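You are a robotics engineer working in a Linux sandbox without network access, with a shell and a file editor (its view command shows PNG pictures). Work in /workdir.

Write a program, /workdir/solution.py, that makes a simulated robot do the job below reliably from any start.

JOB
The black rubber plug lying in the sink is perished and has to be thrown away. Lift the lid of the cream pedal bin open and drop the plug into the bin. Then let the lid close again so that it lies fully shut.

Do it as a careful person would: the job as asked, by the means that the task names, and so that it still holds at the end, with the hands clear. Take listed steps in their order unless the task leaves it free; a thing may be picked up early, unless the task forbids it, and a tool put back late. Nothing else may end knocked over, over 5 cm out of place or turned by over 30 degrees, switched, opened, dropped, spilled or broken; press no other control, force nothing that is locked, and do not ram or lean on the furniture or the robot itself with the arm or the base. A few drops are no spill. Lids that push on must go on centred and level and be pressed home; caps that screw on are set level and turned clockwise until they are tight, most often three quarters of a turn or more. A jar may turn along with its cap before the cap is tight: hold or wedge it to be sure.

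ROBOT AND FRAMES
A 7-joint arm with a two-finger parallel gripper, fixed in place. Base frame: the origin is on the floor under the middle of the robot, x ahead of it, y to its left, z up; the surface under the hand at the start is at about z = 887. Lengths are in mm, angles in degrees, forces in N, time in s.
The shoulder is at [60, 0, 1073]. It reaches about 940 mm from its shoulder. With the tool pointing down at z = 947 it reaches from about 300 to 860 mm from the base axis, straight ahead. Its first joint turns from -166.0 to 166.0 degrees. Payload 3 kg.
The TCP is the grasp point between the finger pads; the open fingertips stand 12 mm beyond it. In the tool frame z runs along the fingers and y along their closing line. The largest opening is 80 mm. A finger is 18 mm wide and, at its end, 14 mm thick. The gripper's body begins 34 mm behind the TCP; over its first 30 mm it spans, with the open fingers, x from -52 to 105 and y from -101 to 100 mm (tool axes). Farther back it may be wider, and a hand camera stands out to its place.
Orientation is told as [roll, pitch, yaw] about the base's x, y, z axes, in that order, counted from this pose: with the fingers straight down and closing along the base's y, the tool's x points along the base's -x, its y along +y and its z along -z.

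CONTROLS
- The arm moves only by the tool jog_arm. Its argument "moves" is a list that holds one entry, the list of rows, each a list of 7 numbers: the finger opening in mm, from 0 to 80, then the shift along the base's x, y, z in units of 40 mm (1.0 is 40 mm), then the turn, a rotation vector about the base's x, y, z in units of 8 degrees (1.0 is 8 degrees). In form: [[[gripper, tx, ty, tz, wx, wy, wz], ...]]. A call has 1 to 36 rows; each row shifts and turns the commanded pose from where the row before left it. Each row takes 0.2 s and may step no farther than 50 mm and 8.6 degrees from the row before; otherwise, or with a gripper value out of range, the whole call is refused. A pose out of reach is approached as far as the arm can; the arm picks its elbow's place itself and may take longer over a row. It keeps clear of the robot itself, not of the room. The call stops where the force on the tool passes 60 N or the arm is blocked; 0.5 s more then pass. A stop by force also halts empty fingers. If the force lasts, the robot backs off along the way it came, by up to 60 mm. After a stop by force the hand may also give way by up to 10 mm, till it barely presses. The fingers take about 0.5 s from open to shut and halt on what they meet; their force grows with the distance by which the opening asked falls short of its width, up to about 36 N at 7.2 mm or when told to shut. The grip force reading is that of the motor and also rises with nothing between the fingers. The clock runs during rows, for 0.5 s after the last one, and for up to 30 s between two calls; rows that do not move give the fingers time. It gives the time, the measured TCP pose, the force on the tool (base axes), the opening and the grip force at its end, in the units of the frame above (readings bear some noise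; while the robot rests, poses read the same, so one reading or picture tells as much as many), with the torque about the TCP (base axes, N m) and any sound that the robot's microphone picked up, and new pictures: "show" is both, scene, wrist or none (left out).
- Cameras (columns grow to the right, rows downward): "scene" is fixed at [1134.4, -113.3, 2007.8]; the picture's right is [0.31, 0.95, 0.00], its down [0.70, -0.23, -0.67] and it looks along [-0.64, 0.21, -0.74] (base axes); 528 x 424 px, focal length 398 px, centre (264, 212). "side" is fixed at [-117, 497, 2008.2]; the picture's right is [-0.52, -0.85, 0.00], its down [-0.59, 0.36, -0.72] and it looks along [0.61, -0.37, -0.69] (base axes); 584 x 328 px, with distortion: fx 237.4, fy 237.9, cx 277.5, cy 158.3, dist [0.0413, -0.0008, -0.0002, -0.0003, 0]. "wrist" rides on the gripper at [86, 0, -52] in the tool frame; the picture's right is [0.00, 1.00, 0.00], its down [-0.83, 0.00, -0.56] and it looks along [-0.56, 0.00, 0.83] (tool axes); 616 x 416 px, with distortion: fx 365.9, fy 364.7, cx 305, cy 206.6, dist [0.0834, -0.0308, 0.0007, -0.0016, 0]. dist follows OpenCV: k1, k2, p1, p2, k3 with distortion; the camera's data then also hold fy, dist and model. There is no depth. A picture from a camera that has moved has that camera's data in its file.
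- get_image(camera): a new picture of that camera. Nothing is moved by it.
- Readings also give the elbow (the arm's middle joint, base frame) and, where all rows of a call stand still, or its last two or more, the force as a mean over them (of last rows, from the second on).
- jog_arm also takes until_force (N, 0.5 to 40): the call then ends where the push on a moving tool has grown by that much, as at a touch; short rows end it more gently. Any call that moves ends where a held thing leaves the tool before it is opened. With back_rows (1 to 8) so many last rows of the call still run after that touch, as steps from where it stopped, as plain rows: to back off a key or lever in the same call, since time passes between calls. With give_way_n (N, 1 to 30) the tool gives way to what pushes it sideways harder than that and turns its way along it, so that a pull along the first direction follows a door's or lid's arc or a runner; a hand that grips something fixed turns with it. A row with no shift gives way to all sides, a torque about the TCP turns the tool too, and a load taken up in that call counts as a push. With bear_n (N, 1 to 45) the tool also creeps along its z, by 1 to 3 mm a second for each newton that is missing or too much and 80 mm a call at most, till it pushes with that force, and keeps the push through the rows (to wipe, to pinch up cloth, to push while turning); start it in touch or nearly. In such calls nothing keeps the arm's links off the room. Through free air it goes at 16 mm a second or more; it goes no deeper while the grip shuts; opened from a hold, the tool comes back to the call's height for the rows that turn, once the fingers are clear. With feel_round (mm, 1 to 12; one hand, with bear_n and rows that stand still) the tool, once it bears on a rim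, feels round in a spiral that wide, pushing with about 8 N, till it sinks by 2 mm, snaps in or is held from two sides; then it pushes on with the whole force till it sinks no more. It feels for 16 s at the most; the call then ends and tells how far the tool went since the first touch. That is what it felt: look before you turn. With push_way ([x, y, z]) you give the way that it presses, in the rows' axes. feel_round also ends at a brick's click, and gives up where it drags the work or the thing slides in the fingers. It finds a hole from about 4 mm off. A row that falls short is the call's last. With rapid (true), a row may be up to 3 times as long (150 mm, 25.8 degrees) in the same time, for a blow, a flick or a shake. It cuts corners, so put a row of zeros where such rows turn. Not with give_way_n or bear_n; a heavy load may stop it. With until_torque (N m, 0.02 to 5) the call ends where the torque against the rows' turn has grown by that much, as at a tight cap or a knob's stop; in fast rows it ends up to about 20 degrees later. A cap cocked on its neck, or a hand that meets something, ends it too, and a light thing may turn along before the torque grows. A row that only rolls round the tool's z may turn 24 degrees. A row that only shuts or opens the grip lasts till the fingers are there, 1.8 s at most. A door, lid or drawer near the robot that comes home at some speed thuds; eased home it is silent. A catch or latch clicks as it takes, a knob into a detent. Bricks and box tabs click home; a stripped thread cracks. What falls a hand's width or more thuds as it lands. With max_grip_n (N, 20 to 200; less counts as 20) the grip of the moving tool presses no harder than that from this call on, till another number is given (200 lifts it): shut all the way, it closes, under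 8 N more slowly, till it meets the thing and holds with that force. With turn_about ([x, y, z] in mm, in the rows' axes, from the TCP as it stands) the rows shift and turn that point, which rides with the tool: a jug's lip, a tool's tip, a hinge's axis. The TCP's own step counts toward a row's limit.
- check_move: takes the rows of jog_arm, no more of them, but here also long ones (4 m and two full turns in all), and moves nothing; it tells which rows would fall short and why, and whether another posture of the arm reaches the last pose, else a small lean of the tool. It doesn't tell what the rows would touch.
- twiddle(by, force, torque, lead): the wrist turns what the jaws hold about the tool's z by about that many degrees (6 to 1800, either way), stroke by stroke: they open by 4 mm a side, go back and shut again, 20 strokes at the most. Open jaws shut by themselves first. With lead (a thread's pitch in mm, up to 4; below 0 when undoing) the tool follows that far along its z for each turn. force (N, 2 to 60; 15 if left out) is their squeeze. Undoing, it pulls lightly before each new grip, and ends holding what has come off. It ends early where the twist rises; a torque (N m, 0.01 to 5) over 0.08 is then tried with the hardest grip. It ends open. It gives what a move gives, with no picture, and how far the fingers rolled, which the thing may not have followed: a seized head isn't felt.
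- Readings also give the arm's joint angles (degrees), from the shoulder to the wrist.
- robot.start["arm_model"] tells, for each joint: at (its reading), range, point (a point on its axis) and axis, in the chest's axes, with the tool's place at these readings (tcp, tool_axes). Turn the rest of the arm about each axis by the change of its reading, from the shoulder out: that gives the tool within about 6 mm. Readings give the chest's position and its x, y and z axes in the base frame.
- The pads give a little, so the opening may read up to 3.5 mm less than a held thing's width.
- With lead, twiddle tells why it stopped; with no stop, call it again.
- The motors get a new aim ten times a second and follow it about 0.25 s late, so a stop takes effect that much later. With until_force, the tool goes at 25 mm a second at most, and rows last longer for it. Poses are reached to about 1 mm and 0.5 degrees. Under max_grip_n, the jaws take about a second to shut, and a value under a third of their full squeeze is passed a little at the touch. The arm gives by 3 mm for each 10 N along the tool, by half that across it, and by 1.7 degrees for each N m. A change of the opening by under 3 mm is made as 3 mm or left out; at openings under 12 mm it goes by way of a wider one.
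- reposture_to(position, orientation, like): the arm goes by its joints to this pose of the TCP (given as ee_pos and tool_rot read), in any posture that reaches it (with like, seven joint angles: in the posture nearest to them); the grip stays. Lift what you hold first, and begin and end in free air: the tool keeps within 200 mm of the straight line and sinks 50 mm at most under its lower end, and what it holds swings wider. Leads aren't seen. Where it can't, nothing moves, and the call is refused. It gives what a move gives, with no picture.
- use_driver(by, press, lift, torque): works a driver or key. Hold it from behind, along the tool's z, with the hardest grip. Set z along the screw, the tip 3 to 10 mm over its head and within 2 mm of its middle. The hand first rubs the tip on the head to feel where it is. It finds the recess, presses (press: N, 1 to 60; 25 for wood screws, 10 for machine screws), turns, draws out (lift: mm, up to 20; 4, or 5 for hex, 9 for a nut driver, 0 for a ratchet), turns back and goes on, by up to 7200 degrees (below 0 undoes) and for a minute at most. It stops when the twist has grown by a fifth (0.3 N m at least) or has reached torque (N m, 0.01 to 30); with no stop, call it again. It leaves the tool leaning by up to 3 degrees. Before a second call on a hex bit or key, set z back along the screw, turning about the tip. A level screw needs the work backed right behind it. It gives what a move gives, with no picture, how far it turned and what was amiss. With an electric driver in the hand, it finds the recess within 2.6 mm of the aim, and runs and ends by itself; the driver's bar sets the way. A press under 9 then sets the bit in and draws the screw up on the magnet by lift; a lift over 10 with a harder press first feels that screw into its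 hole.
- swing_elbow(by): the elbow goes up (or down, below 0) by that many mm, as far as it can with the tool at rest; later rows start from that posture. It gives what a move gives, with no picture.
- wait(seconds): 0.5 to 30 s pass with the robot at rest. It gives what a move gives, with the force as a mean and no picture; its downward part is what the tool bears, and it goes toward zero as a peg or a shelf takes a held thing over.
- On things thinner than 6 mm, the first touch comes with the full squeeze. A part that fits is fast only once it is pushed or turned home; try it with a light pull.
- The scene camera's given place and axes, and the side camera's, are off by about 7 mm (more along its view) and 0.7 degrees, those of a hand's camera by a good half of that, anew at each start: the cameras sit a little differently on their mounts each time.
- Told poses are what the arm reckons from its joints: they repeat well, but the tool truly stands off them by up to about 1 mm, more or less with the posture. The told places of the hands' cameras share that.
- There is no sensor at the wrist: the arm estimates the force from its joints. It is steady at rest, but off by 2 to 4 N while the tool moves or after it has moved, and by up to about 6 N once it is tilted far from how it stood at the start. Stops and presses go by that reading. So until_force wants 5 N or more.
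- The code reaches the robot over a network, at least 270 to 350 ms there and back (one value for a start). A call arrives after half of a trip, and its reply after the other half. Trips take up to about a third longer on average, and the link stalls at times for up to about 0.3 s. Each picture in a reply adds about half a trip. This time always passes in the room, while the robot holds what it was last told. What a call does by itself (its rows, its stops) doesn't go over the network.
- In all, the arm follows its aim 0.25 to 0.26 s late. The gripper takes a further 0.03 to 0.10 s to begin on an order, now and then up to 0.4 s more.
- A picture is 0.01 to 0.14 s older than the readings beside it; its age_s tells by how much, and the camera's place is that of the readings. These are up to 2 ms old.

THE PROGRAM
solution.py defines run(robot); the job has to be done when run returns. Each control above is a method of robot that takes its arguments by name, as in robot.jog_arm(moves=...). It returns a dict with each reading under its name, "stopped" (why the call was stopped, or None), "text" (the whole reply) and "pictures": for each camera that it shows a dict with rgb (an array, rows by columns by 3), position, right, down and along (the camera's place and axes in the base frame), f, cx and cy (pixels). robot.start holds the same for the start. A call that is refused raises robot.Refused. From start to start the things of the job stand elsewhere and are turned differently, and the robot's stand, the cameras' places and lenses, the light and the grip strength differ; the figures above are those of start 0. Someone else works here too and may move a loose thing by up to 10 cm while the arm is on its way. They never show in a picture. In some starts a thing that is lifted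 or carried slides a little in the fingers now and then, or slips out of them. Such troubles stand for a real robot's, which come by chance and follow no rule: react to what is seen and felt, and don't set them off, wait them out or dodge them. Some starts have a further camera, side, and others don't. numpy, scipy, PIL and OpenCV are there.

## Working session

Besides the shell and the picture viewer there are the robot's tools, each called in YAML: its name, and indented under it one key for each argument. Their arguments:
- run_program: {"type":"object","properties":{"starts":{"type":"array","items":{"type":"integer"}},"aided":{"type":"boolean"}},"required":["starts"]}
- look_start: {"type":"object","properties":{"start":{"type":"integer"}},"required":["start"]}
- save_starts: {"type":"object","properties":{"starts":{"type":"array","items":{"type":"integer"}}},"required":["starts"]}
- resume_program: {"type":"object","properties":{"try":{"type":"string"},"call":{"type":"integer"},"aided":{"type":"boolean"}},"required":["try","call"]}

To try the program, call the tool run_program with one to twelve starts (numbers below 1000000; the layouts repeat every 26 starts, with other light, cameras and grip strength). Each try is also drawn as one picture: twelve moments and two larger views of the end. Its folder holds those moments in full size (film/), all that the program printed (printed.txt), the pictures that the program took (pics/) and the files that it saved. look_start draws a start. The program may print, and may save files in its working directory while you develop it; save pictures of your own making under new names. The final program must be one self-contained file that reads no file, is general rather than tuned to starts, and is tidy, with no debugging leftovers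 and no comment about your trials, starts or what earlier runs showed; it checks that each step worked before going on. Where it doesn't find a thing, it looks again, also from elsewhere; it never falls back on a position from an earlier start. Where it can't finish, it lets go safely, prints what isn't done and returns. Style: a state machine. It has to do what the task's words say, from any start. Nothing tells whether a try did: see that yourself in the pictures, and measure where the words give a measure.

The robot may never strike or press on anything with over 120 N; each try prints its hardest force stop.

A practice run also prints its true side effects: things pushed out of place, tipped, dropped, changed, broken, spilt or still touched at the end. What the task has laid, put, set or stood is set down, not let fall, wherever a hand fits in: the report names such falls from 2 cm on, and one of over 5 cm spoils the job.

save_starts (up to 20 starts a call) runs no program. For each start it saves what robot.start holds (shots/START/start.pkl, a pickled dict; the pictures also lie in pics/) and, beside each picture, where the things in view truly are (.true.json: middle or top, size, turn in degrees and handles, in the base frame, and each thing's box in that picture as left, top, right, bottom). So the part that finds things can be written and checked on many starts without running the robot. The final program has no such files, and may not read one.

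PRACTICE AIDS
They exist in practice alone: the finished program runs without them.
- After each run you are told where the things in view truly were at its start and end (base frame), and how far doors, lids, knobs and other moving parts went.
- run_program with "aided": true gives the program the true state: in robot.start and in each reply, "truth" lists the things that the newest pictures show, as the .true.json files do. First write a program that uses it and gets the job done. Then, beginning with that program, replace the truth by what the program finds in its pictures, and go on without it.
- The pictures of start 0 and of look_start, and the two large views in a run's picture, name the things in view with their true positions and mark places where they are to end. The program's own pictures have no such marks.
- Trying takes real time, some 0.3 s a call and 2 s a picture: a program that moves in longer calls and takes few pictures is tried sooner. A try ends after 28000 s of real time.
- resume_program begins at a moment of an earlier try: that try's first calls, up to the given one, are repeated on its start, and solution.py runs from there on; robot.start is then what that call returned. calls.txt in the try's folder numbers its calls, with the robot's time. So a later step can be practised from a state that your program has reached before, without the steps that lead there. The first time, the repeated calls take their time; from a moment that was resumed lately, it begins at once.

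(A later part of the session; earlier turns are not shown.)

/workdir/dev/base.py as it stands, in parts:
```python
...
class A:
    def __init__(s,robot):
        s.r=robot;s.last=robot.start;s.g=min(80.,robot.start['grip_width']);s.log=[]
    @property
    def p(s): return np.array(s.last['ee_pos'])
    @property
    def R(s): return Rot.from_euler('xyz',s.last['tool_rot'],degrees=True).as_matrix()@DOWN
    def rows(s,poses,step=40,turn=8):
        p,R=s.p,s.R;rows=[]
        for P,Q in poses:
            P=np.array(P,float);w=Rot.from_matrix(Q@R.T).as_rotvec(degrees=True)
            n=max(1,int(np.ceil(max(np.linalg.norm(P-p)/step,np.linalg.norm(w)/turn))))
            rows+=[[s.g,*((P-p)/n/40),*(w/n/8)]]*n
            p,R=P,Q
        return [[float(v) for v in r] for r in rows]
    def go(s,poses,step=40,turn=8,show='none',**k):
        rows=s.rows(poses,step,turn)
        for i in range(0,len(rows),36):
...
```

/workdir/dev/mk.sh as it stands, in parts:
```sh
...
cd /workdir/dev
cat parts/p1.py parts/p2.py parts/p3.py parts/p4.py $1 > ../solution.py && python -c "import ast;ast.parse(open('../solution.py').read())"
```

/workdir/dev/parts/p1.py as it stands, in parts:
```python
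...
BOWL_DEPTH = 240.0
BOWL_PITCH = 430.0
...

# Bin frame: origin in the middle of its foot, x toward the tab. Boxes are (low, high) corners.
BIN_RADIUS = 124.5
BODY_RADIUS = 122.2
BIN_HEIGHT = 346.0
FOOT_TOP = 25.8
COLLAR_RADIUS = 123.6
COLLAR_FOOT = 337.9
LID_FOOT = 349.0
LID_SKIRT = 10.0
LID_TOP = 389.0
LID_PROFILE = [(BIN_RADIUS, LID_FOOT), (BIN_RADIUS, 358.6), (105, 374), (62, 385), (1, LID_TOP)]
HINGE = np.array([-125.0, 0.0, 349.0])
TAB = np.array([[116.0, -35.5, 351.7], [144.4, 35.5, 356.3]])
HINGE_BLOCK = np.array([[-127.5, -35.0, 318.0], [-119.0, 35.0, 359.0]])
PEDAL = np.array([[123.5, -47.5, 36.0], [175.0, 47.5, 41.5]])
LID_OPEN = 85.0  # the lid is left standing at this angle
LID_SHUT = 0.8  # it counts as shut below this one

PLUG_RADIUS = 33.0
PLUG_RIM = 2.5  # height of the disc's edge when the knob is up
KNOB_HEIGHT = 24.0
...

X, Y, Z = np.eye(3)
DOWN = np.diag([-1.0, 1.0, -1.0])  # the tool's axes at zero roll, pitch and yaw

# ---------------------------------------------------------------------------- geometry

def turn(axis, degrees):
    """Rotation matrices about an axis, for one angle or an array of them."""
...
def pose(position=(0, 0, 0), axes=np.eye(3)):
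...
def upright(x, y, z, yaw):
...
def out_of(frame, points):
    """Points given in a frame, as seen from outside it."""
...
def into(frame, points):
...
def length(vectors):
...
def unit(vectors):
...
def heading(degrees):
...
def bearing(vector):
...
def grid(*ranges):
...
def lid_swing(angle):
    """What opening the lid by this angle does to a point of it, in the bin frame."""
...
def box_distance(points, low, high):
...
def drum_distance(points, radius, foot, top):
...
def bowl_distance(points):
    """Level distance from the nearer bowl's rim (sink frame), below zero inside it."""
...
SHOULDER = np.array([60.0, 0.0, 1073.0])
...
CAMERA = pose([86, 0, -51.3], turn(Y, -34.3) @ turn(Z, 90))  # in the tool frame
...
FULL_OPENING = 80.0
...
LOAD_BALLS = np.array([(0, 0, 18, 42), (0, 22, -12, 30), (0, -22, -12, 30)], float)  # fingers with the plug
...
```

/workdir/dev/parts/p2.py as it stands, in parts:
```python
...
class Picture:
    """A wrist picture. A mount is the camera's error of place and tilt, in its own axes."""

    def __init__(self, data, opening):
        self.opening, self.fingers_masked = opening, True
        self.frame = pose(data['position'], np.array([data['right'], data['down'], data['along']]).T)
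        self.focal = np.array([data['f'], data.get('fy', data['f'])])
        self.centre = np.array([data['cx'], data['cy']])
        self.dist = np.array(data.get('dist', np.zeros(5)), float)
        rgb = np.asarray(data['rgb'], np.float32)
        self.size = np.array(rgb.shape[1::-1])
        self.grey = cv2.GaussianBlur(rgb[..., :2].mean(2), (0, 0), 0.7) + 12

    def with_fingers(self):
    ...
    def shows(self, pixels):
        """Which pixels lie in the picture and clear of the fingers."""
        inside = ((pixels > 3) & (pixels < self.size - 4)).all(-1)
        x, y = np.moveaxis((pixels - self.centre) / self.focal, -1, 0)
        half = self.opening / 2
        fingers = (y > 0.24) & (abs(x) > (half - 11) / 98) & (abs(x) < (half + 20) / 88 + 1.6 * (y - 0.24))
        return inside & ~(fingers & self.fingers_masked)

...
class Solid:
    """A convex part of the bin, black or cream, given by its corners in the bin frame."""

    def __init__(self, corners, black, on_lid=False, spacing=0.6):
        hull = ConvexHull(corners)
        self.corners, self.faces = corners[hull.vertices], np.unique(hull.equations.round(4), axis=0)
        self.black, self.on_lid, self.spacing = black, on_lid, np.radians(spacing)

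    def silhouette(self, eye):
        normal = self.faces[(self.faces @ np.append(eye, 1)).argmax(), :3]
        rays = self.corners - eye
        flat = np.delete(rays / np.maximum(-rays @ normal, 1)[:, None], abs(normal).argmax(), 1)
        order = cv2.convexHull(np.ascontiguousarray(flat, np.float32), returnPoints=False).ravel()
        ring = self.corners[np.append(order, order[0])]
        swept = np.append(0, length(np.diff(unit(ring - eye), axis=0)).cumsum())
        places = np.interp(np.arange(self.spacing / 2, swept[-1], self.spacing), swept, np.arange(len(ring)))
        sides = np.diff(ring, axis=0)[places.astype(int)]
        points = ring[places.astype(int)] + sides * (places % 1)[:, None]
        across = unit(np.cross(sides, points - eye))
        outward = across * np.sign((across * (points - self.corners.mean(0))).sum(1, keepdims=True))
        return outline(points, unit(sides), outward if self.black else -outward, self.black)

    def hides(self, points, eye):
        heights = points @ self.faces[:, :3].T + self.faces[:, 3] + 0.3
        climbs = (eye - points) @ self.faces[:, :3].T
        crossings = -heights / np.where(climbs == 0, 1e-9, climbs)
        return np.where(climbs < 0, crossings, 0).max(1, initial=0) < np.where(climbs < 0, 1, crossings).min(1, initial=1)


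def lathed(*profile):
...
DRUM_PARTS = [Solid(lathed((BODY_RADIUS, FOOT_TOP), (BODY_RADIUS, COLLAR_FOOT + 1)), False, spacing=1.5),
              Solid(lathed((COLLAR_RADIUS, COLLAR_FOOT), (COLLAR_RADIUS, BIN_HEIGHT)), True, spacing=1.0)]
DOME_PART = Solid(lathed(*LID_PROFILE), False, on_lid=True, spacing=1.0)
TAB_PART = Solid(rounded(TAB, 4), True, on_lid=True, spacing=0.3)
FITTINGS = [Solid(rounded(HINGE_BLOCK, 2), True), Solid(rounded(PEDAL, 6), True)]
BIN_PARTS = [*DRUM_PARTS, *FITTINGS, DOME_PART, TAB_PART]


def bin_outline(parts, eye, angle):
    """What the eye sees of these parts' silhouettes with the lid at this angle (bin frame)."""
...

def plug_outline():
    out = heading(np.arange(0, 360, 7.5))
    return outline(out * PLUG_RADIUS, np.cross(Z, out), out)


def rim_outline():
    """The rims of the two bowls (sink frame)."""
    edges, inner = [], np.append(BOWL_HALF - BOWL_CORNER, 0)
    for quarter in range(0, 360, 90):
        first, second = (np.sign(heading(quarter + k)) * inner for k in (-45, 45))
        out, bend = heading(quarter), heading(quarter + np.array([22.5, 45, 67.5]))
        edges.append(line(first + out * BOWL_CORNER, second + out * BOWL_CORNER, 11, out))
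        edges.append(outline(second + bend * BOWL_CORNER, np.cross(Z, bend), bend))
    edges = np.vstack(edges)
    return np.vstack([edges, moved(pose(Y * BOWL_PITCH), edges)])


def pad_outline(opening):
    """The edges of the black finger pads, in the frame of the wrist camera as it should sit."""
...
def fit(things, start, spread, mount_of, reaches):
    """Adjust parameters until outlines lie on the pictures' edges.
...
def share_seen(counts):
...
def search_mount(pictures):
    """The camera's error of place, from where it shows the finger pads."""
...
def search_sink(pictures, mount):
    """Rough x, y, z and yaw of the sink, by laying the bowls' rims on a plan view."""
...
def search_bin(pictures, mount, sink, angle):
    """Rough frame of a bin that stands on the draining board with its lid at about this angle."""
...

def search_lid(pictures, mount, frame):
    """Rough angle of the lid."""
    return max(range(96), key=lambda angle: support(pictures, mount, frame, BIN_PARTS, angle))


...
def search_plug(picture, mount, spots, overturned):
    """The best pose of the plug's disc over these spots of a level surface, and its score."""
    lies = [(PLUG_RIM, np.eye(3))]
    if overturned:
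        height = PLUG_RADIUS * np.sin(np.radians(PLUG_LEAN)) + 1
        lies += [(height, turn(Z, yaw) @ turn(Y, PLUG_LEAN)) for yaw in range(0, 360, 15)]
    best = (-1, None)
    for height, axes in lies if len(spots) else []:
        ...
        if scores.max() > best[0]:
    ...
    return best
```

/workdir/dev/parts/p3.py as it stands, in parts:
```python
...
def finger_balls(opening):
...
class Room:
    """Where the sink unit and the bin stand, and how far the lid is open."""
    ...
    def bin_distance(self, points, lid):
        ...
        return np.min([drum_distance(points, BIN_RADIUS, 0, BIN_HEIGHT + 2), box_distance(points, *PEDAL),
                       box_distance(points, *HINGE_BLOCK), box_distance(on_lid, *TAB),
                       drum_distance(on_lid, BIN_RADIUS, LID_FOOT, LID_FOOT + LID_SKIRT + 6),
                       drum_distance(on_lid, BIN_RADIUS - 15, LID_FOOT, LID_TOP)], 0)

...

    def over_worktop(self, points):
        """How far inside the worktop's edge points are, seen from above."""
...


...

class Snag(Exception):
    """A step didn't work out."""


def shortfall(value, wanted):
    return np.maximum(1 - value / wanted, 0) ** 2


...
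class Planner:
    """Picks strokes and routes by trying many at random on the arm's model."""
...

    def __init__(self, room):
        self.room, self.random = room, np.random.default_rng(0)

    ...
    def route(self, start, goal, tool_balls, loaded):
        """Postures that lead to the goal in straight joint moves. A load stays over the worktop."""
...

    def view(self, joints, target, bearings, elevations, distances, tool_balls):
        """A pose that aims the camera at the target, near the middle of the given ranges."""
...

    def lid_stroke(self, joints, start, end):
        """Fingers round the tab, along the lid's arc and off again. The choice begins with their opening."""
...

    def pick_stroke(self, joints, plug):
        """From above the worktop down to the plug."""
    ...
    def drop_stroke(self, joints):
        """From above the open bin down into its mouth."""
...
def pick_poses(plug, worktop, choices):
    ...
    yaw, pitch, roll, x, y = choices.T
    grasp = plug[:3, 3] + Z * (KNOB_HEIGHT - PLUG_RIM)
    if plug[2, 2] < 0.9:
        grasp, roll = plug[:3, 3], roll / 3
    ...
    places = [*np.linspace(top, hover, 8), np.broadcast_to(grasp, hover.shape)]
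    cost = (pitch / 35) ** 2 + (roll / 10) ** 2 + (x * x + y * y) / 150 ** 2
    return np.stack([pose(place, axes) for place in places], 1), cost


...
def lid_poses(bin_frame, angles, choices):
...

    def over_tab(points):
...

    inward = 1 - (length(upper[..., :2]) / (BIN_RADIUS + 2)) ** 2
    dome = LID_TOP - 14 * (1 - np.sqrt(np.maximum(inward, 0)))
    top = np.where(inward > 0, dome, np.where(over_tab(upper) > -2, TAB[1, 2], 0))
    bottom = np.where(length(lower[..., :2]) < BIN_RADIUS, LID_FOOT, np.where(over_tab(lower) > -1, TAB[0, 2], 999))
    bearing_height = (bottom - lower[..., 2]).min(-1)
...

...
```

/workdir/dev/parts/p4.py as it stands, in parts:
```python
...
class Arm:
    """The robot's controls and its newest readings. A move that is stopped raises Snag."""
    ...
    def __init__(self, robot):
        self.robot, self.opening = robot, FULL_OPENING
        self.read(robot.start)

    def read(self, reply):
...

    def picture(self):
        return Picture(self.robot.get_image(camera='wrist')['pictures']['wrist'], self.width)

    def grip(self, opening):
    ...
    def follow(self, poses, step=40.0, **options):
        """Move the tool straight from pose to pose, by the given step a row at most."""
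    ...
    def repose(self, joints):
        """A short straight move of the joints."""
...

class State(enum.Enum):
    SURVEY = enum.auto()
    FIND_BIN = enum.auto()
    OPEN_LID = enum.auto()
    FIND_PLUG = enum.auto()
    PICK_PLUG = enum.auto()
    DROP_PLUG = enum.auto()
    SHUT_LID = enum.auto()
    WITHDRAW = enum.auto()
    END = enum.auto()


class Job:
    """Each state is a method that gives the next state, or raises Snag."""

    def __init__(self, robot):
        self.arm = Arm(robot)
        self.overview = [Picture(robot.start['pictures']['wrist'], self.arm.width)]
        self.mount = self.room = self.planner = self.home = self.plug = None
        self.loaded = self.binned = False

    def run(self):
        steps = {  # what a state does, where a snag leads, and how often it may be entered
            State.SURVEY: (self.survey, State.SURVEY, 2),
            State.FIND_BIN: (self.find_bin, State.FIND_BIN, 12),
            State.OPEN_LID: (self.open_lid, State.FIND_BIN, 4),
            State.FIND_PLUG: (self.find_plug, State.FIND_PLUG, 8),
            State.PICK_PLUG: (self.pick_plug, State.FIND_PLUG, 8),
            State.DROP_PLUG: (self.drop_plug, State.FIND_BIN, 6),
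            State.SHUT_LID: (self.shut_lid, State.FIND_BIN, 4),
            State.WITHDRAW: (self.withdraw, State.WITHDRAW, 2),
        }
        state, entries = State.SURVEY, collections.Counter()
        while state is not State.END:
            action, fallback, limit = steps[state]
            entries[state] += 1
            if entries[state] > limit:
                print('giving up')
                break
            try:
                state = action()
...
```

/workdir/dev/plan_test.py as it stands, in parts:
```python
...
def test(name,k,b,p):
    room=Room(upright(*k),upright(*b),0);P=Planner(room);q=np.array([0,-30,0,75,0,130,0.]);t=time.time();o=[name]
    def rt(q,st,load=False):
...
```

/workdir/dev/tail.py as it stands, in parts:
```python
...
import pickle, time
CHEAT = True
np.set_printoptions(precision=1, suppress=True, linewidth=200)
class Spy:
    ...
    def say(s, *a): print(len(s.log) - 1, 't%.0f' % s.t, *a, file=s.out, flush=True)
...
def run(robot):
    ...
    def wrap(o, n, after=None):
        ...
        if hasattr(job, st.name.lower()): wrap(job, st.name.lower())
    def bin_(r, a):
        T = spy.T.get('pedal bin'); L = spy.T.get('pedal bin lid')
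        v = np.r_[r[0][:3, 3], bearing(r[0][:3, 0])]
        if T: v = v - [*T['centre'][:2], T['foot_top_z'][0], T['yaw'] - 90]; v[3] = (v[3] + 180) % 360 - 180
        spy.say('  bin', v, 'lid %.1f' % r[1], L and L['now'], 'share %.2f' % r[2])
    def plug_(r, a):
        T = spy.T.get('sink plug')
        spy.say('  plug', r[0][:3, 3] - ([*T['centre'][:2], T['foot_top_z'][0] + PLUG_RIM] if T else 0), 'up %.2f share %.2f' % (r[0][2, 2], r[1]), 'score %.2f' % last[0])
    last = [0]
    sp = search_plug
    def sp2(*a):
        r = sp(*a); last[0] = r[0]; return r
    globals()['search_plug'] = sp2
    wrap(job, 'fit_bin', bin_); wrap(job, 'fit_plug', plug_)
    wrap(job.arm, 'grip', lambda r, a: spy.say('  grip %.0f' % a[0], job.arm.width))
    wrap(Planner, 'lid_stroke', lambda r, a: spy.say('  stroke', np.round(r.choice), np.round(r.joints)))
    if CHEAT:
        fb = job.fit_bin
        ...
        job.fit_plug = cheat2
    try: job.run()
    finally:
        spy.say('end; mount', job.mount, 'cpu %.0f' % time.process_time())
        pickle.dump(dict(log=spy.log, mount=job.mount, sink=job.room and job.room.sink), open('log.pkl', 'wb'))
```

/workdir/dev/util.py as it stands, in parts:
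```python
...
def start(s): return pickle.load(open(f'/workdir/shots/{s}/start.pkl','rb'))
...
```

```bash
cd /workdir/dev && python - <<'E'
s=open('parts/p1.py').read()
s=s.replace("[(BIN_RADIUS, LID_FOOT), (BIN_RADIUS, 358.6), (105, 374), (62, 385), (1, LID_TOP)]","np.array([(1, 391), (58, 386), (106, 373.5), (BIN_RADIUS, 358), (BIN_RADIUS + 0.2, LID_FOOT)])")
s=s.replace("LID_SKIRT = 10.0\nLID_TOP = 389.0\n","").replace("[[-127.5, -35.0, 318.0], [-119.0, 35.0, 359.0]]","[[-125.0, -35.0, 313.0], [-117.5, 35.0, 359.0]]")
s=s.replace("FOOT_TOP = 25.8\n","FOOT_TOP = 25.8  # the floor inside is at this height too\n")
s=s.replace("Boxes are (low, high) corners.","Boxes are (low, high) corners;\n# profiles are (radius, height) pairs.")
a=s.index("PLUG_RADIUS");b=s.index("X, Y, Z =")
s=s[:a]+'''# Plug frame: origin in the middle of its disc's edge, z toward the knob.
PLUG_RADIUS = 33.0
DISC_PROFILE = [(PLUG_RADIUS + 0.3, -2), (PLUG_RADIUS - 0.3, 2), (12, 6)]
KNOB_PROFILE = [(9.5, 18), (9.5, 24), (7, 26)]
KNOB_GRIP = 20.0
PLUG_HEIGHT = 3.0  # of the origin, when the knob is up
PLUG_LEAN = 46.0  # slope of the disc when the plug rests on its knob and its edge

'''+s[b:]
open('parts/p1.py','w').write(s)

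s=open('parts/p2.py').read()
s=s.replace('''    def __init__(self, data, opening):
        self.opening, self.fingers_masked = opening, True
''','''    def __init__(self, data, opening, loaded=False):
        self.opening, self.loaded, self.fingers_masked = opening, loaded, True
''')
s=s.replace('''lie in the picture and clear of the fingers."""''','''lie in the picture, clear of the fingers and of what they hold."""''')
s=s.replace('''        return inside & ~(fingers & self.fingers_masked)''','''        return inside & ~(fingers & self.fingers_masked) & ~(self.loaded & (y > 0.05) & (abs(x) < 0.36))''')
s=s.replace('"""A convex part of the bin, black or cream, given by its corners in the bin frame."""','"""A convex part of a thing, black or bright. Its silhouette has a point every so many degrees of view."""')
s=s.replace('''BIN_PARTS = [*DRUM_PARTS, *FITTINGS, DOME_PART, TAB_PART]
''','''BIN_PARTS = [*DRUM_PARTS, *FITTINGS, DOME_PART, TAB_PART]
DISC_PART = Solid(lathed(*DISC_PROFILE), True)
KNOB_PART = Solid(lathed(*KNOB_PROFILE), False, spacing=1.0)
''')
a=s.index("def plug_outline(");b=s.index("def rim_outline(")
s=s[:a]+'''def plug_outline(eye):
    disc, knob = DISC_PART.silhouette(eye), KNOB_PART.silhouette(eye)
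    return np.vstack([disc[~KNOB_PART.hides(disc[:, :3], eye)], knob[~DISC_PART.hides(knob[:, :3], eye)]])


'''+s[b:]
s=s.replace("lies = [(PLUG_RIM, np.eye(3))]","lies = [(PLUG_HEIGHT, np.eye(3))]").replace("turn(Y, PLUG_LEAN)) for yaw","turn(Y, 180 + PLUG_LEAN)) for yaw")
s=s.replace('''def search_lid(pictures, mount, frame):
    """Rough angle of the lid."""
    return max(range(96), key''','''def search_lid(pictures, mount, frame, angles):
    """The one of these angles that fits the lid best."""
    return max(angles, key''')
s=s.rstrip()+'''


class Sight:
    """Finds things in wrist pictures, once an overview has shown it the sink and how the camera sits."""

    SPREAD = [3, 3, 4, 0.3, 0.3, 0.3, 20, 20, 15, 3]  # of the mount and of the sink's x, y, z and yaw

    def __init__(self, overview):
        rim = rim_outline()
        self.landmarks = [(p, lambda values: upright(*values[6:10]), lambda _: rim) for p in overview]
        self.landmarks += self.pads(overview)
        mount = search_mount(overview)
        self.values, counts = fit(self.landmarks, [*mount, *search_sink(overview, mount)], self.SPREAD,
                                  lambda values: values[:6], (12, 6, 3))
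        if share_seen(counts[:len(overview)]) < 0.35:
            raise Snag('no sink is seen')

    @property
    def mount(self):
        return self.values[:6]

    @property
    def sink(self):
        return upright(*self.values[6:])

    @staticmethod
    def pads(pictures):
        return [(p.with_fingers(), lambda _, p=p: p.frame, lambda _, p=p: pad_outline(p.opening))
                for p in pictures if not p.loaded]

    def fit_bin(self, pictures, frame, lid):
        """The share of the bin's outline that is seen near this frame and lid angle, and the best values."""
        def bin_frame(values):
            return upright(values[10], values[11], values[8] + values[12], values[13])

        def lid_frame(values):
            return bin_frame(values) @ lid_swing(values[14] - lid)

        things = ([(p, bin_frame, lambda eye: bin_outline(DRUM_PARTS + FITTINGS, eye, lid)) for p in pictures]
                  + [(p, lid_frame, lambda eye: bin_outline([DOME_PART, TAB_PART], eye, lid)) for p in pictures])
        values, counts = fit(things + self.landmarks + self.pads(pictures),
                             [*self.values, *frame[:2, 3], 0, bearing(frame[:3, 0]), lid],
                             self.SPREAD + [6, 6, 0.5, 3, 3], lambda values: values[:6], (8, 4, 3))
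        share = min(share_seen(part) for part in np.split(counts[:len(things)], 2))
        return share, values[:10], bin_frame(values), values[14]

    def find_bin(self, pictures, last_frame, last_lid):
        """The bin's frame and its lid's angle; the place where it was last seen is tried first."""
        def frames():
            if last_frame is not None:
                yield last_frame
            for lid in sorted((0, LID_OPEN), key=lambda angle: abs(angle - last_lid)):
                yield search_bin(pictures, self.mount, self.sink, lid)

        for frame in frames():
            fits = [self.fit_bin(pictures, frame, search_lid(pictures, self.mount, frame, angles))
                    for angles in (range(0, 40), range(40, 96))]
            share, values, frame, lid = max(fits, key=lambda found: found[0])
            if share > 0.5:
                self.values = values
                return frame, lid
        raise Snag('no bin is seen standing by the sink')

    def follow_up(self, picture, frame, outline_of):
        """A thing's frame, shifted a little to fit a close picture, and the share of its outline that is seen."""
        def shifted(shift):
            return pose(shift) @ frame

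        shift, counts = fit([(picture, shifted, outline_of)], np.zeros(3), [2, 2, 1], lambda _: self.mount, (12, 6, 3))
        return shifted(shift), share_seen(counts)

    def find_plug(self, picture, spots):
        """The plug's frame if it lies at one of these spots, else None."""
        for overturned, least in ((False, 0.75), (True, 0.5)):
            score, plug = search_plug(picture, self.mount, spots, overturned)
            if score > least:
                return self.follow_up(picture, plug, plug_outline)[0]
        return None


'''
open('parts/p2.py','w').write(s)

s=open('parts/p3.py').read()
s=s.replace('''class Snag(Exception):
    """A step didn't work out."""


''','')
s=s.replace('''box_distance(on_lid, *TAB),
                       drum_distance(on_lid, BIN_RADIUS, LID_FOOT, LID_FOOT + LID_SKIRT + 6),
                       drum_distance(on_lid, BIN_RADIUS - 15, LID_FOOT, LID_TOP)], 0)''','''box_distance(on_lid, *TAB)]
                      + [drum_distance(on_lid, radius, LID_FOOT, top + 4) for radius, top in LID_PROFILE[1:-1]], 0)''')
s=s.replace('''    inward = 1 - (length(upper[..., :2]) / (BIN_RADIUS + 2)) ** 2
    dome = LID_TOP - 14 * (1 - np.sqrt(np.maximum(inward, 0)))
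    top = np.where(inward > 0, dome, np.where(over_tab(upper) > -2, TAB[1, 2], 0))
''','''    top = np.maximum(np.interp(length(upper[..., :2]) - 3, *LID_PROFILE.T, right=0), (over_tab(upper) > -2) * TAB[1, 2])
''')
a=s.index("    def view(self");b=s.index("    def lid_stroke(")
s=s[:a]+'''    def view(self, joints, target, wanted, leeway, tool_balls):
        """A pose that aims the camera at the target from about the wanted bearing, elevation and distance."""
        def shape(choices):
            side, elevation, distance = (wanted + choices[:, :3] * leeway).T
            axes = turn(Z, side) @ turn(Y, -90 - elevation) @ turn(Z, choices[:, 3])
            eye = target - axes[..., 2] * distance[:, None]
            tool = pose(eye, axes @ turn(X, -6)) @ np.linalg.inv(CAMERA)
            return tool[:, None], (choices[:, :3] ** 2).sum(1)
        return self.stroke(joints, shape, [(-2, 2)] * 3 + [(-180, 180)], tool_balls, tries=600)

'''+s[b:]
s=s.replace('''    grasp = plug[:3, 3] + Z * (KNOB_HEIGHT - PLUG_RIM)
    if plug[2, 2] < 0.9:''','''    grasp = out_of(plug, Z * KNOB_GRIP)
    if plug[2, 2] < 0:''').replace("cost = (pitch / 35) ** 2 +","cost = ((pitch - 10) / 30) ** 2 +")
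open('parts/p3.py','w').write(s)
s=open('parts/p1.py').read()
s=s.replace('''

# ---------------------------------------------------------------------------- geometry''','''

class Snag(Exception):
    """A step didn't work out."""


# ---------------------------------------------------------------------------- geometry''')
open('parts/p1.py','w').write(s+'\n')

s=open('parts/p4.py').read()
s=s.replace('''        self.robot, self.opening = robot, FULL_OPENING
''','''        self.robot, self.opening = robot, FULL_OPENING
''').replace('''    def picture(self):
        return Picture(self.robot.get_image(camera='wrist')['pictures']['wrist'], self.width)
''','''    @property
    def loaded(self):
        return self.opening == 0 and self.width > 3

    def picture(self):
        return Picture(self.robot.get_image(camera='wrist')['pictures']['wrist'], self.width, self.loaded)
''')
s=s[:s.index("class State(")]+'''class State(enum.Enum):
    SURVEY = enum.auto()
    CHECK_BIN = enum.auto()
    OPEN_LID = enum.auto()
    FIND_PLUG = enum.auto()
    PICK_PLUG = enum.auto()
    DROP_PLUG = enum.auto()
    SHUT_LID = enum.auto()
    WITHDRAW = enum.auto()
    END = enum.auto()


def overview_pose(bearings):
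    """High up and near the robot, above anything on the worktop, with the camera looking outward."""
    return pose(SHOULDER, turn(Z, bearings)) @ pose([270, 0, 427], turn(Y, 3) @ DOWN)


class Job:
    """The state machine. Each state is a method that gives the next state, or raises Snag."""

    def __init__(self, robot):
        self.arm, self.random = Arm(robot), np.random.default_rng(0)
        self.visits = collections.Counter()
        self.sight = self.room = self.planner = self.home = self.plug = None
        self.binned = self.shut = False

    def run(self):
        states = {  # what a state does, where a snag leads, and how often it may be visited
            State.SURVEY: (self.survey, State.SURVEY, 3),
            State.CHECK_BIN: (self.check_bin, State.CHECK_BIN, 20),
            State.OPEN_LID: (self.open_lid, State.CHECK_BIN, 5),
            State.FIND_PLUG: (self.find_plug, State.CHECK_BIN, 10),
            State.PICK_PLUG: (self.pick_plug, State.FIND_PLUG, 10),
            State.DROP_PLUG: (self.drop_plug, State.CHECK_BIN, 8),
            State.SHUT_LID: (self.shut_lid, State.CHECK_BIN, 5),
            State.WITHDRAW: (self.withdraw, State.WITHDRAW, 3),
        }
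        state = State.SURVEY
        while state is not State.END:
            action, after_snag, limit = states[state]
            self.visits[state] += 1
            if self.visits[state] > limit:
                state = State.END if state in (State.SURVEY, State.WITHDRAW) else State.WITHDRAW
                continue
            try:
                state = action()
            except (Snag, self.arm.robot.Refused) as snag:
                print(f'{state.name}: {snag}')
                state = after_snag
        self.report()

    def report(self):
        if not self.binned:
            print('Not done: the plug is not in the bin.')
        if not self.shut:
            print('Not done: the lid is not seen to lie shut.')
        if self.binned and self.shut:
            print('Done: the plug is in the bin and the lid is shut.')

    # ------------------------------------------------------------------------ states

    def survey(self):
        """Look over the sink unit from above, wider each time."""
        arm, visit, pictures = self.arm, self.visits[State.SURVEY], [self.arm.picture()]
        here = bearing(arm.pose[:3, 3] - SHOULDER)
        if visit == 1:
            arm.follow([pose(Z * 40) @ arm.pose, overview_pose(here)])
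        for stop in np.linspace(1, -1, 3 + visit) * np.copysign(45 + 12 * visit, here):
            arm.follow(overview_pose(np.linspace(here, stop, int(abs(stop - here) / 6.5) + 2)[1:]))
            pictures.append(arm.picture())
            here = stop
        self.sight, self.home = Sight(pictures), arm.joints
        frame, lid = self.sight.find_bin(pictures, None, 0)
        self.room = Room(self.sight.sink, frame, lid)
        self.planner = Planner(self.room, self.random)
        return State.CHECK_BIN

    def check_bin(self):
        """Measure the bin and its lid from two sides, and choose what comes next."""
        room = self.room
        middle = bearing(room.bin[:3, 0] * 0.6 + unit((SHOULDER - room.bin[:3, 3]) * [1, 1, 0]))
        nearer = np.copysign(35, heading(middle + 90) @ (self.arm.pose[:3, 3] - room.bin[:3, 3]))
        target = out_of(room.bin, Z * (BIN_HEIGHT - 40 + 1.4 * room.lid))
        pictures = [self.look(target, [middle + side + self.random.uniform(-10, 10), 38, 420], [18, 14, 60])
                    for side in (nearer, -nearer)]
        room.bin, room.lid = self.sight.find_bin(pictures, room.bin, room.lid)
        room.sink, self.shut = self.sight.sink, room.lid < LID_SHUT
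        if self.binned:
            return State.WITHDRAW if self.shut else State.SHUT_LID
        if room.lid < LID_OPEN - 12:
            return State.OPEN_LID
        return State.DROP_PLUG if self.arm.loaded else State.FIND_PLUG

    def open_lid(self):
        self.empty_hand()
        self.lead_lid(LID_OPEN)
        return State.CHECK_BIN

    def find_plug(self):
        """Look in the bowl, and then wherever the plug may have fallen."""
        if self.arm.loaded:
            return State.DROP_PLUG
        for target in PLUG_PLACES:
            spots = self.room.resting_spots(np.array(target, float))
            picture = self.look(out_of(self.room.sink, target), [self.random.uniform(0, 360), 84, 480], [90, 8, 60])
            plug = self.sight.find_plug(picture, spots)
            if plug is not None:
                self.plug = plug
                return State.PICK_PLUG
        raise Snag('no plug is seen')

    def pick_plug(self):
        """Go down to the plug in stages, looking at it after each, and lift it."""
        arm, planned = self.arm, self.plug
        stroke = self.planner.pick_stroke(arm.joints, planned)
        arm.grip(50 if planned[2, 2] > 0 else FULL_OPENING)
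        self.travel(stroke.joints)
        poses = stroke.poses
        try:
            for stage, options in ((slice(1, 5), {}), (slice(5, 8), {}), (slice(7, 9), {'until_force': 10})):
                arm.follow(poses[stage], 25, **options)
                plug, share = self.sight.follow_up(arm.picture(), self.plug, plug_outline)
                if share < 0.12:
                    raise Snag("the plug isn't where it was seen")
                if share > 0.5:
                    self.plug, poses = plug, pose(plug[:3, 3] - planned[:3, 3]) @ stroke.poses
            arm.grip(0)
        finally:
            self.back_along(poses)
        if not arm.loaded:
            raise Snag('the fingers came up empty')
        return State.DROP_PLUG

    def drop_plug(self):
        arm = self.arm
        stroke = self.planner.drop_stroke(arm.joints)
        self.travel(stroke.joints)
        self.confirm(DRUM_PARTS)
        try:
            arm.follow(stroke.poses[1:], 20)
            if not arm.loaded:
                raise Snag('the plug has slipped out of the fingers')
            arm.grip(FULL_OPENING)
            arm.picture()
            self.binned = True
        finally:
            self.back_along(stroke.poses)
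        return State.CHECK_BIN

    def shut_lid(self):
        self.lead_lid(0)
        return State.CHECK_BIN

    def withdraw(self):
        self.empty_hand()
        self.travel(self.home)
        return State.END

    # ------------------------------------------------------------------------ their parts

    def tool_balls(self):
        return LOAD_BALLS if self.arm.loaded else finger_balls(self.arm.opening)

    def travel(self, goal):
        arm, loaded = self.arm, self.arm.loaded
        for posture in self.planner.route(arm.joints, goal, self.tool_balls(), loaded):
            for joints in np.linspace(arm.joints, posture, int(abs(posture - arm.joints).max() / 35) + 2)[1:]:
                arm.repose(joints)
                if loaded and not arm.loaded:
                    raise Snag('the plug has slipped out of the fingers')

    def back_along(self, poses):
        """From wherever the tool has got to in a stroke, back to its start."""
        nearest = length(poses[:, :3, 3] - self.arm.pose[:3, 3]).argmin()
        self.arm.follow(poses[max(nearest - 1, 0)::-1], 20)

    def look(self, target, wanted, leeway):
        self.travel(self.planner.view(self.arm.joints, target, wanted, leeway, self.tool_balls()).joints)
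        return self.arm.picture()

    def confirm(self, parts):
        """Make sure from close by that these parts of the bin are still where they were seen."""
        room = self.room
        if self.sight.follow_up(self.arm.picture(), room.bin, lambda eye: bin_outline(parts, eye, room.lid))[1] < 0.35:
            raise Snag("the bin or its lid isn't where it was seen")

    def lead_lid(self, end):
        """Take the tab between the open fingers and lead the lid to this angle, slowly at the last."""
        arm = self.arm
        stroke = self.planner.lid_stroke(arm.joints, self.room.lid, end)
        arm.grip(stroke.choice[0])
        self.travel(stroke.joints)
        self.confirm([DOME_PART, TAB_PART])
        self.shut = False
        try:
            arm.follow(stroke.poses[:2], 10, until_force=12)
            arm.follow(stroke.poses[2:-3], 15)
            arm.follow(stroke.poses[-3:-2], 2)
        except Snag:
            self.back_along(stroke.poses[:-2])
            raise
        self.room.lid = end
        arm.follow(stroke.poses[-2:-1], 2)
        arm.follow(stroke.poses[-1:], 10)

    def empty_hand(self):
        """If the plug is held, set it down where it was picked up."""
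        arm = self.arm
        if arm.loaded:
            stroke = self.planner.pick_stroke(arm.joints, self.plug)
            self.travel(stroke.joints)
            try:
                arm.follow(stroke.poses[1:], 15)
                arm.grip(FULL_OPENING)
            finally:
                self.back_along(stroke.poses)


def run(robot):
    Job(robot).run()
'''
open('parts/p4.py','w').write(s)
s=open('parts/p3.py').read()
s=s.replace('''    def __init__(self, room):
        self.room, self.random = room, np.random.default_rng(0)''','''    def __init__(self, room, random):
        self.room, self.random = room, random''')
s=s.replace('''    def over_worktop(self''','''    def resting_spots(self, middle):
        """A fine grid of the spots round this one (sink frame), on its level, where a thing can lie."""
        spots = middle + grid(np.arange(-210, 211, 3), np.arange(-210, 211, 3), [0]).reshape(-1, 3)
        spots = out_of(self.sink, spots[bowl_distance(spots) < -30 if middle[2] < 0 else bowl_distance(spots) > 0])
        return spots[(self.over_worktop(spots) > 0) & (length(into(self.bin, spots)) > BIN_RADIUS + 20)]

    def over_worktop(self''')
open('parts/p3.py','w').write(s)
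s=open('parts/p1.py').read()
s=s.replace('''
# Bin frame:''','''PLUG_PLACES = [(0, 0, -BOWL_DEPTH), (0, 0, -BOWL_DEPTH),  # where to look for the plug, in this order
               *[(x, y, 0) for x in (-150, 150) for y in (-130, -470)], (0, BOWL_PITCH, -BOWL_DEPTH)]

# Bin frame:''')
open('parts/p1.py','w').write(s)

s=open('tail.py').read()
a=s.index("    def bin_(r, a):");b=s.index("    wrap(job.arm, 'grip'")
s=s[:a]+'''    def bin_(r, a):
        T = spy.T.get('pedal bin'); L = spy.T.get('pedal bin lid'); t = [144, 0, 354]
        v = np.r_[r[2][:3, 3], bearing(r[2][:3, 0])]
        if T and L: v = into(upright(*T['centre'][:2], T['foot_top_z'][0], T['yaw'] - 90) @ lid_swing(L['now']), out_of(r[2] @ lid_swing(r[3]), t)) - t
        spy.say('  bin', v, 'lid %.1f' % r[3], L and L['now'], 'share %.2f' % r[0])
    def up_(r, a):
        T = spy.T.get('sink plug')
        if a[3] is plug_outline: spy.say('  plug', r[0][:3, 3] - ([*T['centre'][:2], T['foot_top_z'][0] + 3] if T else 0), 'up %.2f share %.2f' % (r[0][2, 2], r[1]))
        else: spy.say('  confirm', r[0][:3, 3] - a[2][:3, 3], 'share %.2f' % r[1])
    sp = search_plug
    def sp2(*a):
        r = sp(*a); spy.say('  score %.2f' % r[0]); return r
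    globals()['search_plug'] = sp2
    wrap(Sight, 'fit_bin', bin_); wrap(Sight, 'follow_up', up_)
'''+s[b:]
a=s.index("    if CHEAT:");b=s.index("    try: job.run()")
s=s[:a]+"    # HOOK\n"+s[b:]
s=s.replace("job.mount","job.sight and job.sight.mount").replace("CHEAT = True\n","")
open('tail.py','w').write(s)
E
sed -i 's/Planner(room)/Planner(room,np.random.default_rng(0))/; s/PLUG_RIM/PLUG_HEIGHT/' plan_test.py
cat > summ.py <<'E'
import sys,re,glob,numpy as np
for d in sorted(sum((glob.glob(f'/workdir/runs/{a}*') for a in sys.argv[1:]),[]),key=lambda d:(d.split('_')[0],int(d.split('start')[1]))):
    N=open(d+'/notes.txt').read().splitlines();sh=lambda l:float(l.split('share')[1])
    B={}
    for l in N:
        if '  bin ' in l: B.setdefault(l.split()[0],[]).append(l)
    best=[max(v,key=sh) for v in B.values()];other=[sh(l) for v in B.values() for l in v if l not in best]
    vec=lambda l:np.array(re.search(r'\[(.*?)\]',l).group(1).split(),float)
    err=np.abs([vec(l) for l in best[1:]]).max(0) if len(best)>1 and len(vec(best[1]))==3 else ''
    f=lambda k:' '.join('%d'%(100*sh(l)) for l in N if k in l)
    print(d.split('/')[-1],'bin',' '.join('%d'%(100*sh(l)) for l in best),'/%d'%(100*max(other+[0])),err,'lid',best and best[-1].split('lid')[1].split()[0],'| conf',f('  confirm'),'| plug',' '.join(l.split()[-1] for l in N if 'score' in l),':',f('  plug '),'| w',*[l.split()[-1] for l in N if 'grip 0' in l],'|',*[l.split(' ',2)[2][:60] for l in N if 'SNAG' in l or 'REFUSED' in l],'thuds',sum('thud' in l for l in N),N[-1].split()[1],N[-1].split()[-1])
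E
./mk.sh tail.py
```

```text
(no output)
```

run_program:
  starts: [4,6,7,8,10,11,15,17]
  aided: true

```text
start 4: the program ran to its end; ended at 164 s after 81 calls; force stops 0; side effects: none; picture: runs/012_start4/film.png
truly, at the start (base frame, mm): pedal bin lid middle [557.0, -7.0, 1243.0], turned to -0.0 degrees (shut 0.0, open 94.0); sink plug middle [544.0, 593.0, 654.0], turned -55.0 degrees; pedal bin middle [558.0, -8.0, 1052.0], turned -148.0 degrees; pedal middle [478.0, 118.0, 919.0], turned to -0.0 degrees (shut 0.0, open 6.0); extractor switch middle [864.0, -110.0, 1455.0], turned to -10.0 degrees (shut -10.0, open 10.0)
truly, at the end (base frame, mm): pedal bin lid middle [557.0, -7.0, 1243.0], turned to -0.0 degrees (shut 0.0, open 94.0); sink plug middle [574.0, -18.0, 918.0], turned -122.0 degrees; pedal bin middle [558.0, -8.0, 1052.0], turned -148.0 degrees
truly, parts that move: pedal bin lid turns from 0 (shut) to 94 (open) degrees: -0 at the start, -0 to 85.2 on the way, -0 at the end; pedal turns from 0 (shut) to 6 (open) degrees: -0 at the start, -0 to -0 on the way, -0 at the end; extractor switch turns from -10 (shut) to 10 (open) degrees: -10 at the start, -10 to -10 on the way, -10 at the end; mixer spout turns from -45 (shut) to 45 (open) degrees: 19 at the start, 19 to 19 on the way, 19 at the end; mixer lever turns from 0 (shut) to 28 (open) degrees: -0 at the start, -0 to -0 on the way, -0 at the end; mixer head turns from -60 (shut) to 60 (open) degrees: -60 at the start, -60 to -60 on the way, -60 at the end
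Done: the plug is in the bin and the lid is shut.

start 6: the program ran to its end; ended at 179 s after 93 calls; force stops 0; side effects: none; picture: runs/012_start6/film.png
truly, at the start (base frame, mm): pedal bin lid middle [613.0, 35.0, 1256.0], turned to -0.0 degrees (shut 0.0, open 94.0); sink plug middle [442.0, 472.0, 667.0], turned -167.0 degrees; pedal bin middle [613.0, 34.0, 1065.0], turned -149.0 degrees; pedal middle [536.0, 163.0, 931.0], turned to -0.0 degrees (shut 0.0, open 6.0)
truly, at the end (base frame, mm): pedal bin lid middle [613.0, 35.0, 1256.0], turned to -0.0 degrees (shut 0.0, open 94.0); pedal bin middle [613.0, 34.0, 1065.0], turned -149.0 degrees
truly, parts that move: pedal bin lid turns from 0 (shut) to 94 (open) degrees: -0 at the start, -0 to 85.2 on the way, -0 at the end; pedal turns from 0 (shut) to 6 (open) degrees: -0 at the start, -0 to -0 on the way, -0 at the end; extractor switch turns from -10 (shut) to 10 (open) degrees: -10 at the start, -10 to -10 on the way, -10 at the end; mixer spout turns from -45 (shut) to 45 (open) degrees: 19 at the start, 19 to 19 on the way, 19 at the end
PICK_PLUG: the plug isn't where it was seen
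Done: the plug is in the bin and the lid is shut.

start 7: the program ran to its end; ended at 173 s after 85 calls; force stops 0; side effects: none; picture: runs/012_start7/film.png
truly, at the start (base frame, mm): pedal bin lid middle [436.0, -429.0, 1253.0], turned to -0.0 degrees (shut 0.0, open 94.0); sink plug middle [690.0, -13.0, 665.0], turned -4.0 degrees; pedal bin middle [436.0, -430.0, 1063.0], turned -162.0 degrees
truly, at the end (base frame, mm): pedal bin lid middle [436.0, -429.0, 1253.0], turned to -0.0 degrees (shut 0.0, open 94.0); sink plug middle [434.0, -441.0, 929.0], turned -7.0 degrees; pedal bin middle [436.0, -430.0, 1063.0], turned -162.0 degrees
truly, parts that move: pedal bin lid turns from 0 (shut) to 94 (open) degrees: -0 at the start, -0 to 85.6 on the way, -0 at the end; pedal turns from 0 (shut) to 6 (open) degrees: -0 at the start, -0 to -0 on the way, -0 at the end; extractor switch turns from -10 (shut) to 10 (open) degrees: -10 at the start, -10 to -10 on the way, -10 at the end; mixer spout turns from -45 (shut) to 45 (open) degrees: 19 at the start, 19 to 19 on the way, 19 at the end; mixer head turns from -60 (shut) to 60 (open) degrees: -60 at the start, -60 to -60 on the way, -60 at the end; mixer lever turns from 0 (shut) to 28 (open) degrees: -0 at the start, -0 to -0 on the way, -0 at the end
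Done: the plug is in the bin and the lid is shut.

start 8: the program ran to its end; ended at 184 s after 87 calls; force stops 0; side effects: none; picture: runs/012_start8/film.png
truly, at the start (base frame, mm): pedal bin lid middle [567.0, -82.0, 1256.0], turned to -0.0 degrees (shut 0.0, open 94.0); sink plug middle [579.0, 367.0, 667.0], turned -31.0 degrees; pedal bin middle [567.0, -81.0, 1065.0], turned -47.0 degrees; extractor switch middle [878.0, -261.0, 1469.0], turned to -10.0 degrees (shut -10.0, open 10.0); pedal middle [458.0, -184.0, 932.0], turned to -0.0 degrees (shut 0.0, open 6.0)
truly, at the end (base frame, mm): pedal bin lid middle [567.0, -82.0, 1256.0], turned to -0.0 degrees (shut 0.0, open 94.0); sink plug middle [567.0, -77.0, 931.0], turned -63.0 degrees; pedal bin middle [567.0, -81.0, 1065.0], turned -47.0 degrees
truly, parts that move: pedal bin lid turns from 0 (shut) to 94 (open) degrees: -0 at the start, -0 to 85.7 on the way, -0 at the end; extractor switch turns from -10 (shut) to 10 (open) degrees: -10 at the start, -10 to -10 on the way, -10 at the end; pedal turns from 0 (shut) to 6 (open) degrees: -0 at the start, -0 to -0 on the way, -0 at the end; water heat dial turns from 0 (shut) to 210 (open) degrees: 70 at the start, 70 to 70 on the way, 70 at the end; water heater switch turns from -10 (shut) to 10 (open) degrees: 10 at the start, 10 to 10 on the way, 10 at the end; gas cock turns from 0 (shut) to 90 (open) degrees: 90 at the start, 90 to 90 on the way, 90 at the end; mixer spout turns from -45 (shut) to 45 (open) degrees: 19 at the start, 19 to 19 on the way, 19 at the end; mixer head turns from -60 (shut) to 60 (open) degrees: -60 at the start, -60 to -60 on the way, -60 at the end
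Done: the plug is in the bin and the lid is shut.

start 10: the program ran to its end; ended at 169 s after 85 calls; force stops 0; side effects: none; picture: runs/012_start10/film.png
truly, at the start (base frame, mm): pedal bin lid middle [465.0, 206.0, 1258.0], turned to -0.0 degrees (shut 0.0, open 94.0); sink plug middle [101.0, 633.0, 670.0], turned -141.0 degrees; pedal bin middle [465.0, 205.0, 1068.0], turned -176.0 degrees
truly, at the end (base frame, mm): pedal bin lid middle [465.0, 206.0, 1258.0], turned to -0.0 degrees (shut 0.0, open 94.0); sink plug middle [468.0, 205.0, 934.0], turned 158.0 degrees; pedal bin middle [465.0, 205.0, 1068.0], turned -176.0 degrees
truly, parts that move: pedal bin lid turns from 0 (shut) to 94 (open) degrees: -0 at the start, -0 to 85.3 on the way, -0 at the end; pedal turns from 0 (shut) to 6 (open) degrees: -0 at the start, -0 to -0 on the way, -0 at the end; mixer spout turns from -45 (shut) to 45 (open) degrees: 19 at the start, 19 to 19 on the way, 19 at the end; mixer lever turns from 0 (shut) to 28 (open) degrees: -0 at the start, -0 to -0 on the way, -0 at the end; mixer head turns from -60 (shut) to 60 (open) degrees: -60 at the start, -60 to -60 on the way, -60 at the end; extractor switch turns from -10 (shut) to 10 (open) degrees: -10 at the start, -10 to -10 on the way, -10 at the end
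Done: the plug is in the bin and the lid is shut.

start 11: the program ran to its end; ended at 187 s after 89 calls; force stops 0; side effects: none; picture: runs/012_start11/film.png
truly, at the start (base frame, mm): pedal bin lid middle [432.0, -368.0, 1241.0], turned to -0.0 degrees (shut 0.0, open 94.0); sink plug middle [743.0, -196.0, 652.0], turned -160.0 degrees; pedal bin middle [433.0, -367.0, 1050.0], turned -14.0 degrees
truly, at the end (base frame, mm): pedal bin lid middle [432.0, -368.0, 1241.0], turned to -0.0 degrees (shut 0.0, open 94.0); sink plug middle [431.0, -369.0, 916.0], turned -99.0 degrees; pedal bin middle [433.0, -367.0, 1050.0], turned -14.0 degrees
truly, parts that move: pedal bin lid turns from 0 (shut) to 94 (open) degrees: -0 at the start, -0 to 85.5 on the way, -0 at the end; extractor switch turns from -10 (shut) to 10 (open) degrees: -10 at the start, -10 to -10 on the way, -10 at the end; pedal turns from 0 (shut) to 6 (open) degrees: -0 at the start, -0 to -0 on the way, -0 at the end; water heat dial turns from 0 (shut) to 210 (open) degrees: 70 at the start, 70 to 70 on the way, 70 at the end; mixer spout turns from -45 (shut) to 45 (open) degrees: 19 at the start, 19 to 19 on the way, 19 at the end; mixer head turns from -60 (shut) to 60 (open) degrees: -60 at the start, -60 to -60 on the way, -60 at the end; mixer lever turns from 0 (shut) to 28 (open) degrees: -0 at the start, -0 to -0 on the way, -0 at the end; water heater switch turns from -10 (shut) to 10 (open) degrees: 10 at the start, 10 to 10 on the way, 10 at the end
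Done: the plug is in the bin and the lid is shut.

start 15: the program ran to its end; ended at 167 s after 79 calls; force stops 0; side effects: none; picture: runs/012_start15/film.png
truly, at the start (base frame, mm): pedal bin lid middle [697.0, -29.0, 1248.0], turned to -0.0 degrees (shut 0.0, open 94.0); sink plug middle [532.0, 419.0, 659.0], turned -8.0 degrees; pedal bin middle [698.0, -30.0, 1057.0], turned -140.0 degrees; pedal middle [602.0, 86.0, 924.0], turned to -0.0 degrees (shut 0.0, open 6.0)
truly, at the end (base frame, mm): pedal bin lid middle [697.0, -29.0, 1248.0], turned to -0.0 degrees (shut 0.0, open 94.0); sink plug middle [712.0, -29.0, 923.0], turned -5.0 degrees; pedal bin middle [698.0, -30.0, 1057.0], turned -140.0 degrees
truly, parts that move: pedal bin lid turns from 0 (shut) to 94 (open) degrees: -0 at the start, -0 to 85.5 on the way, -0 at the end; pedal turns from 0 (shut) to 6 (open) degrees: -0 at the start, -0 to -0 on the way, -0 at the end; extractor switch turns from -10 (shut) to 10 (open) degrees: -10 at the start, -10 to -10 on the way, -10 at the end; water heat dial turns from 0 (shut) to 210 (open) degrees: 70 at the start, 70 to 70 on the way, 70 at the end; mixer spout turns from -45 (shut) to 45 (open) degrees: 19 at the start, 19 to 19 on the way, 19 at the end; mixer head turns from -60 (shut) to 60 (open) degrees: -60 at the start, -60 to -60 on the way, -60 at the end; mixer lever turns from 0 (shut) to 28 (open) degrees: -0 at the start, -0 to -0 on the way, -0 at the end
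Done: the plug is in the bin and the lid is shut.

start 17: the program ran to its end; ended at 180 s after 90 calls; force stops 0; side effects: none; picture: runs/012_start17/film.png
truly, at the start (base frame, mm): pedal bin lid middle [581.0, 39.0, 1249.0], turned to -0.0 degrees (shut 0.0, open 94.0); sink plug middle [693.0, 405.0, 660.0], turned 126.0 degrees; pedal bin middle [582.0, 39.0, 1058.0], turned -108.0 degrees; pedal middle [439.0, 85.0, 925.0], turned to -0.0 degrees (shut 0.0, open 6.0)
truly, at the end (base frame, mm): pedal bin lid middle [581.0, 39.0, 1249.0], turned to -0.0 degrees (shut 0.0, open 94.0); pedal bin middle [582.0, 39.0, 1058.0], turned -108.0 degrees
truly, parts that move: pedal bin lid turns from 0 (shut) to 94 (open) degrees: -0 at the start, -0 to 85.2 on the way, -0 at the end; pedal turns from 0 (shut) to 6 (open) degrees: -0 at the start, -0 to -0 on the way, -0 at the end; extractor switch turns from -10 (shut) to 10 (open) degrees: -10 at the start, -10 to -10 on the way, -10 at the end; mixer spout turns from -45 (shut) to 45 (open) degrees: 19 at the start, 19 to 19 on the way, 19 at the end
PICK_PLUG: the plug isn't where it was seen
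Done: the plug is in the bin and the lid is shut.
```

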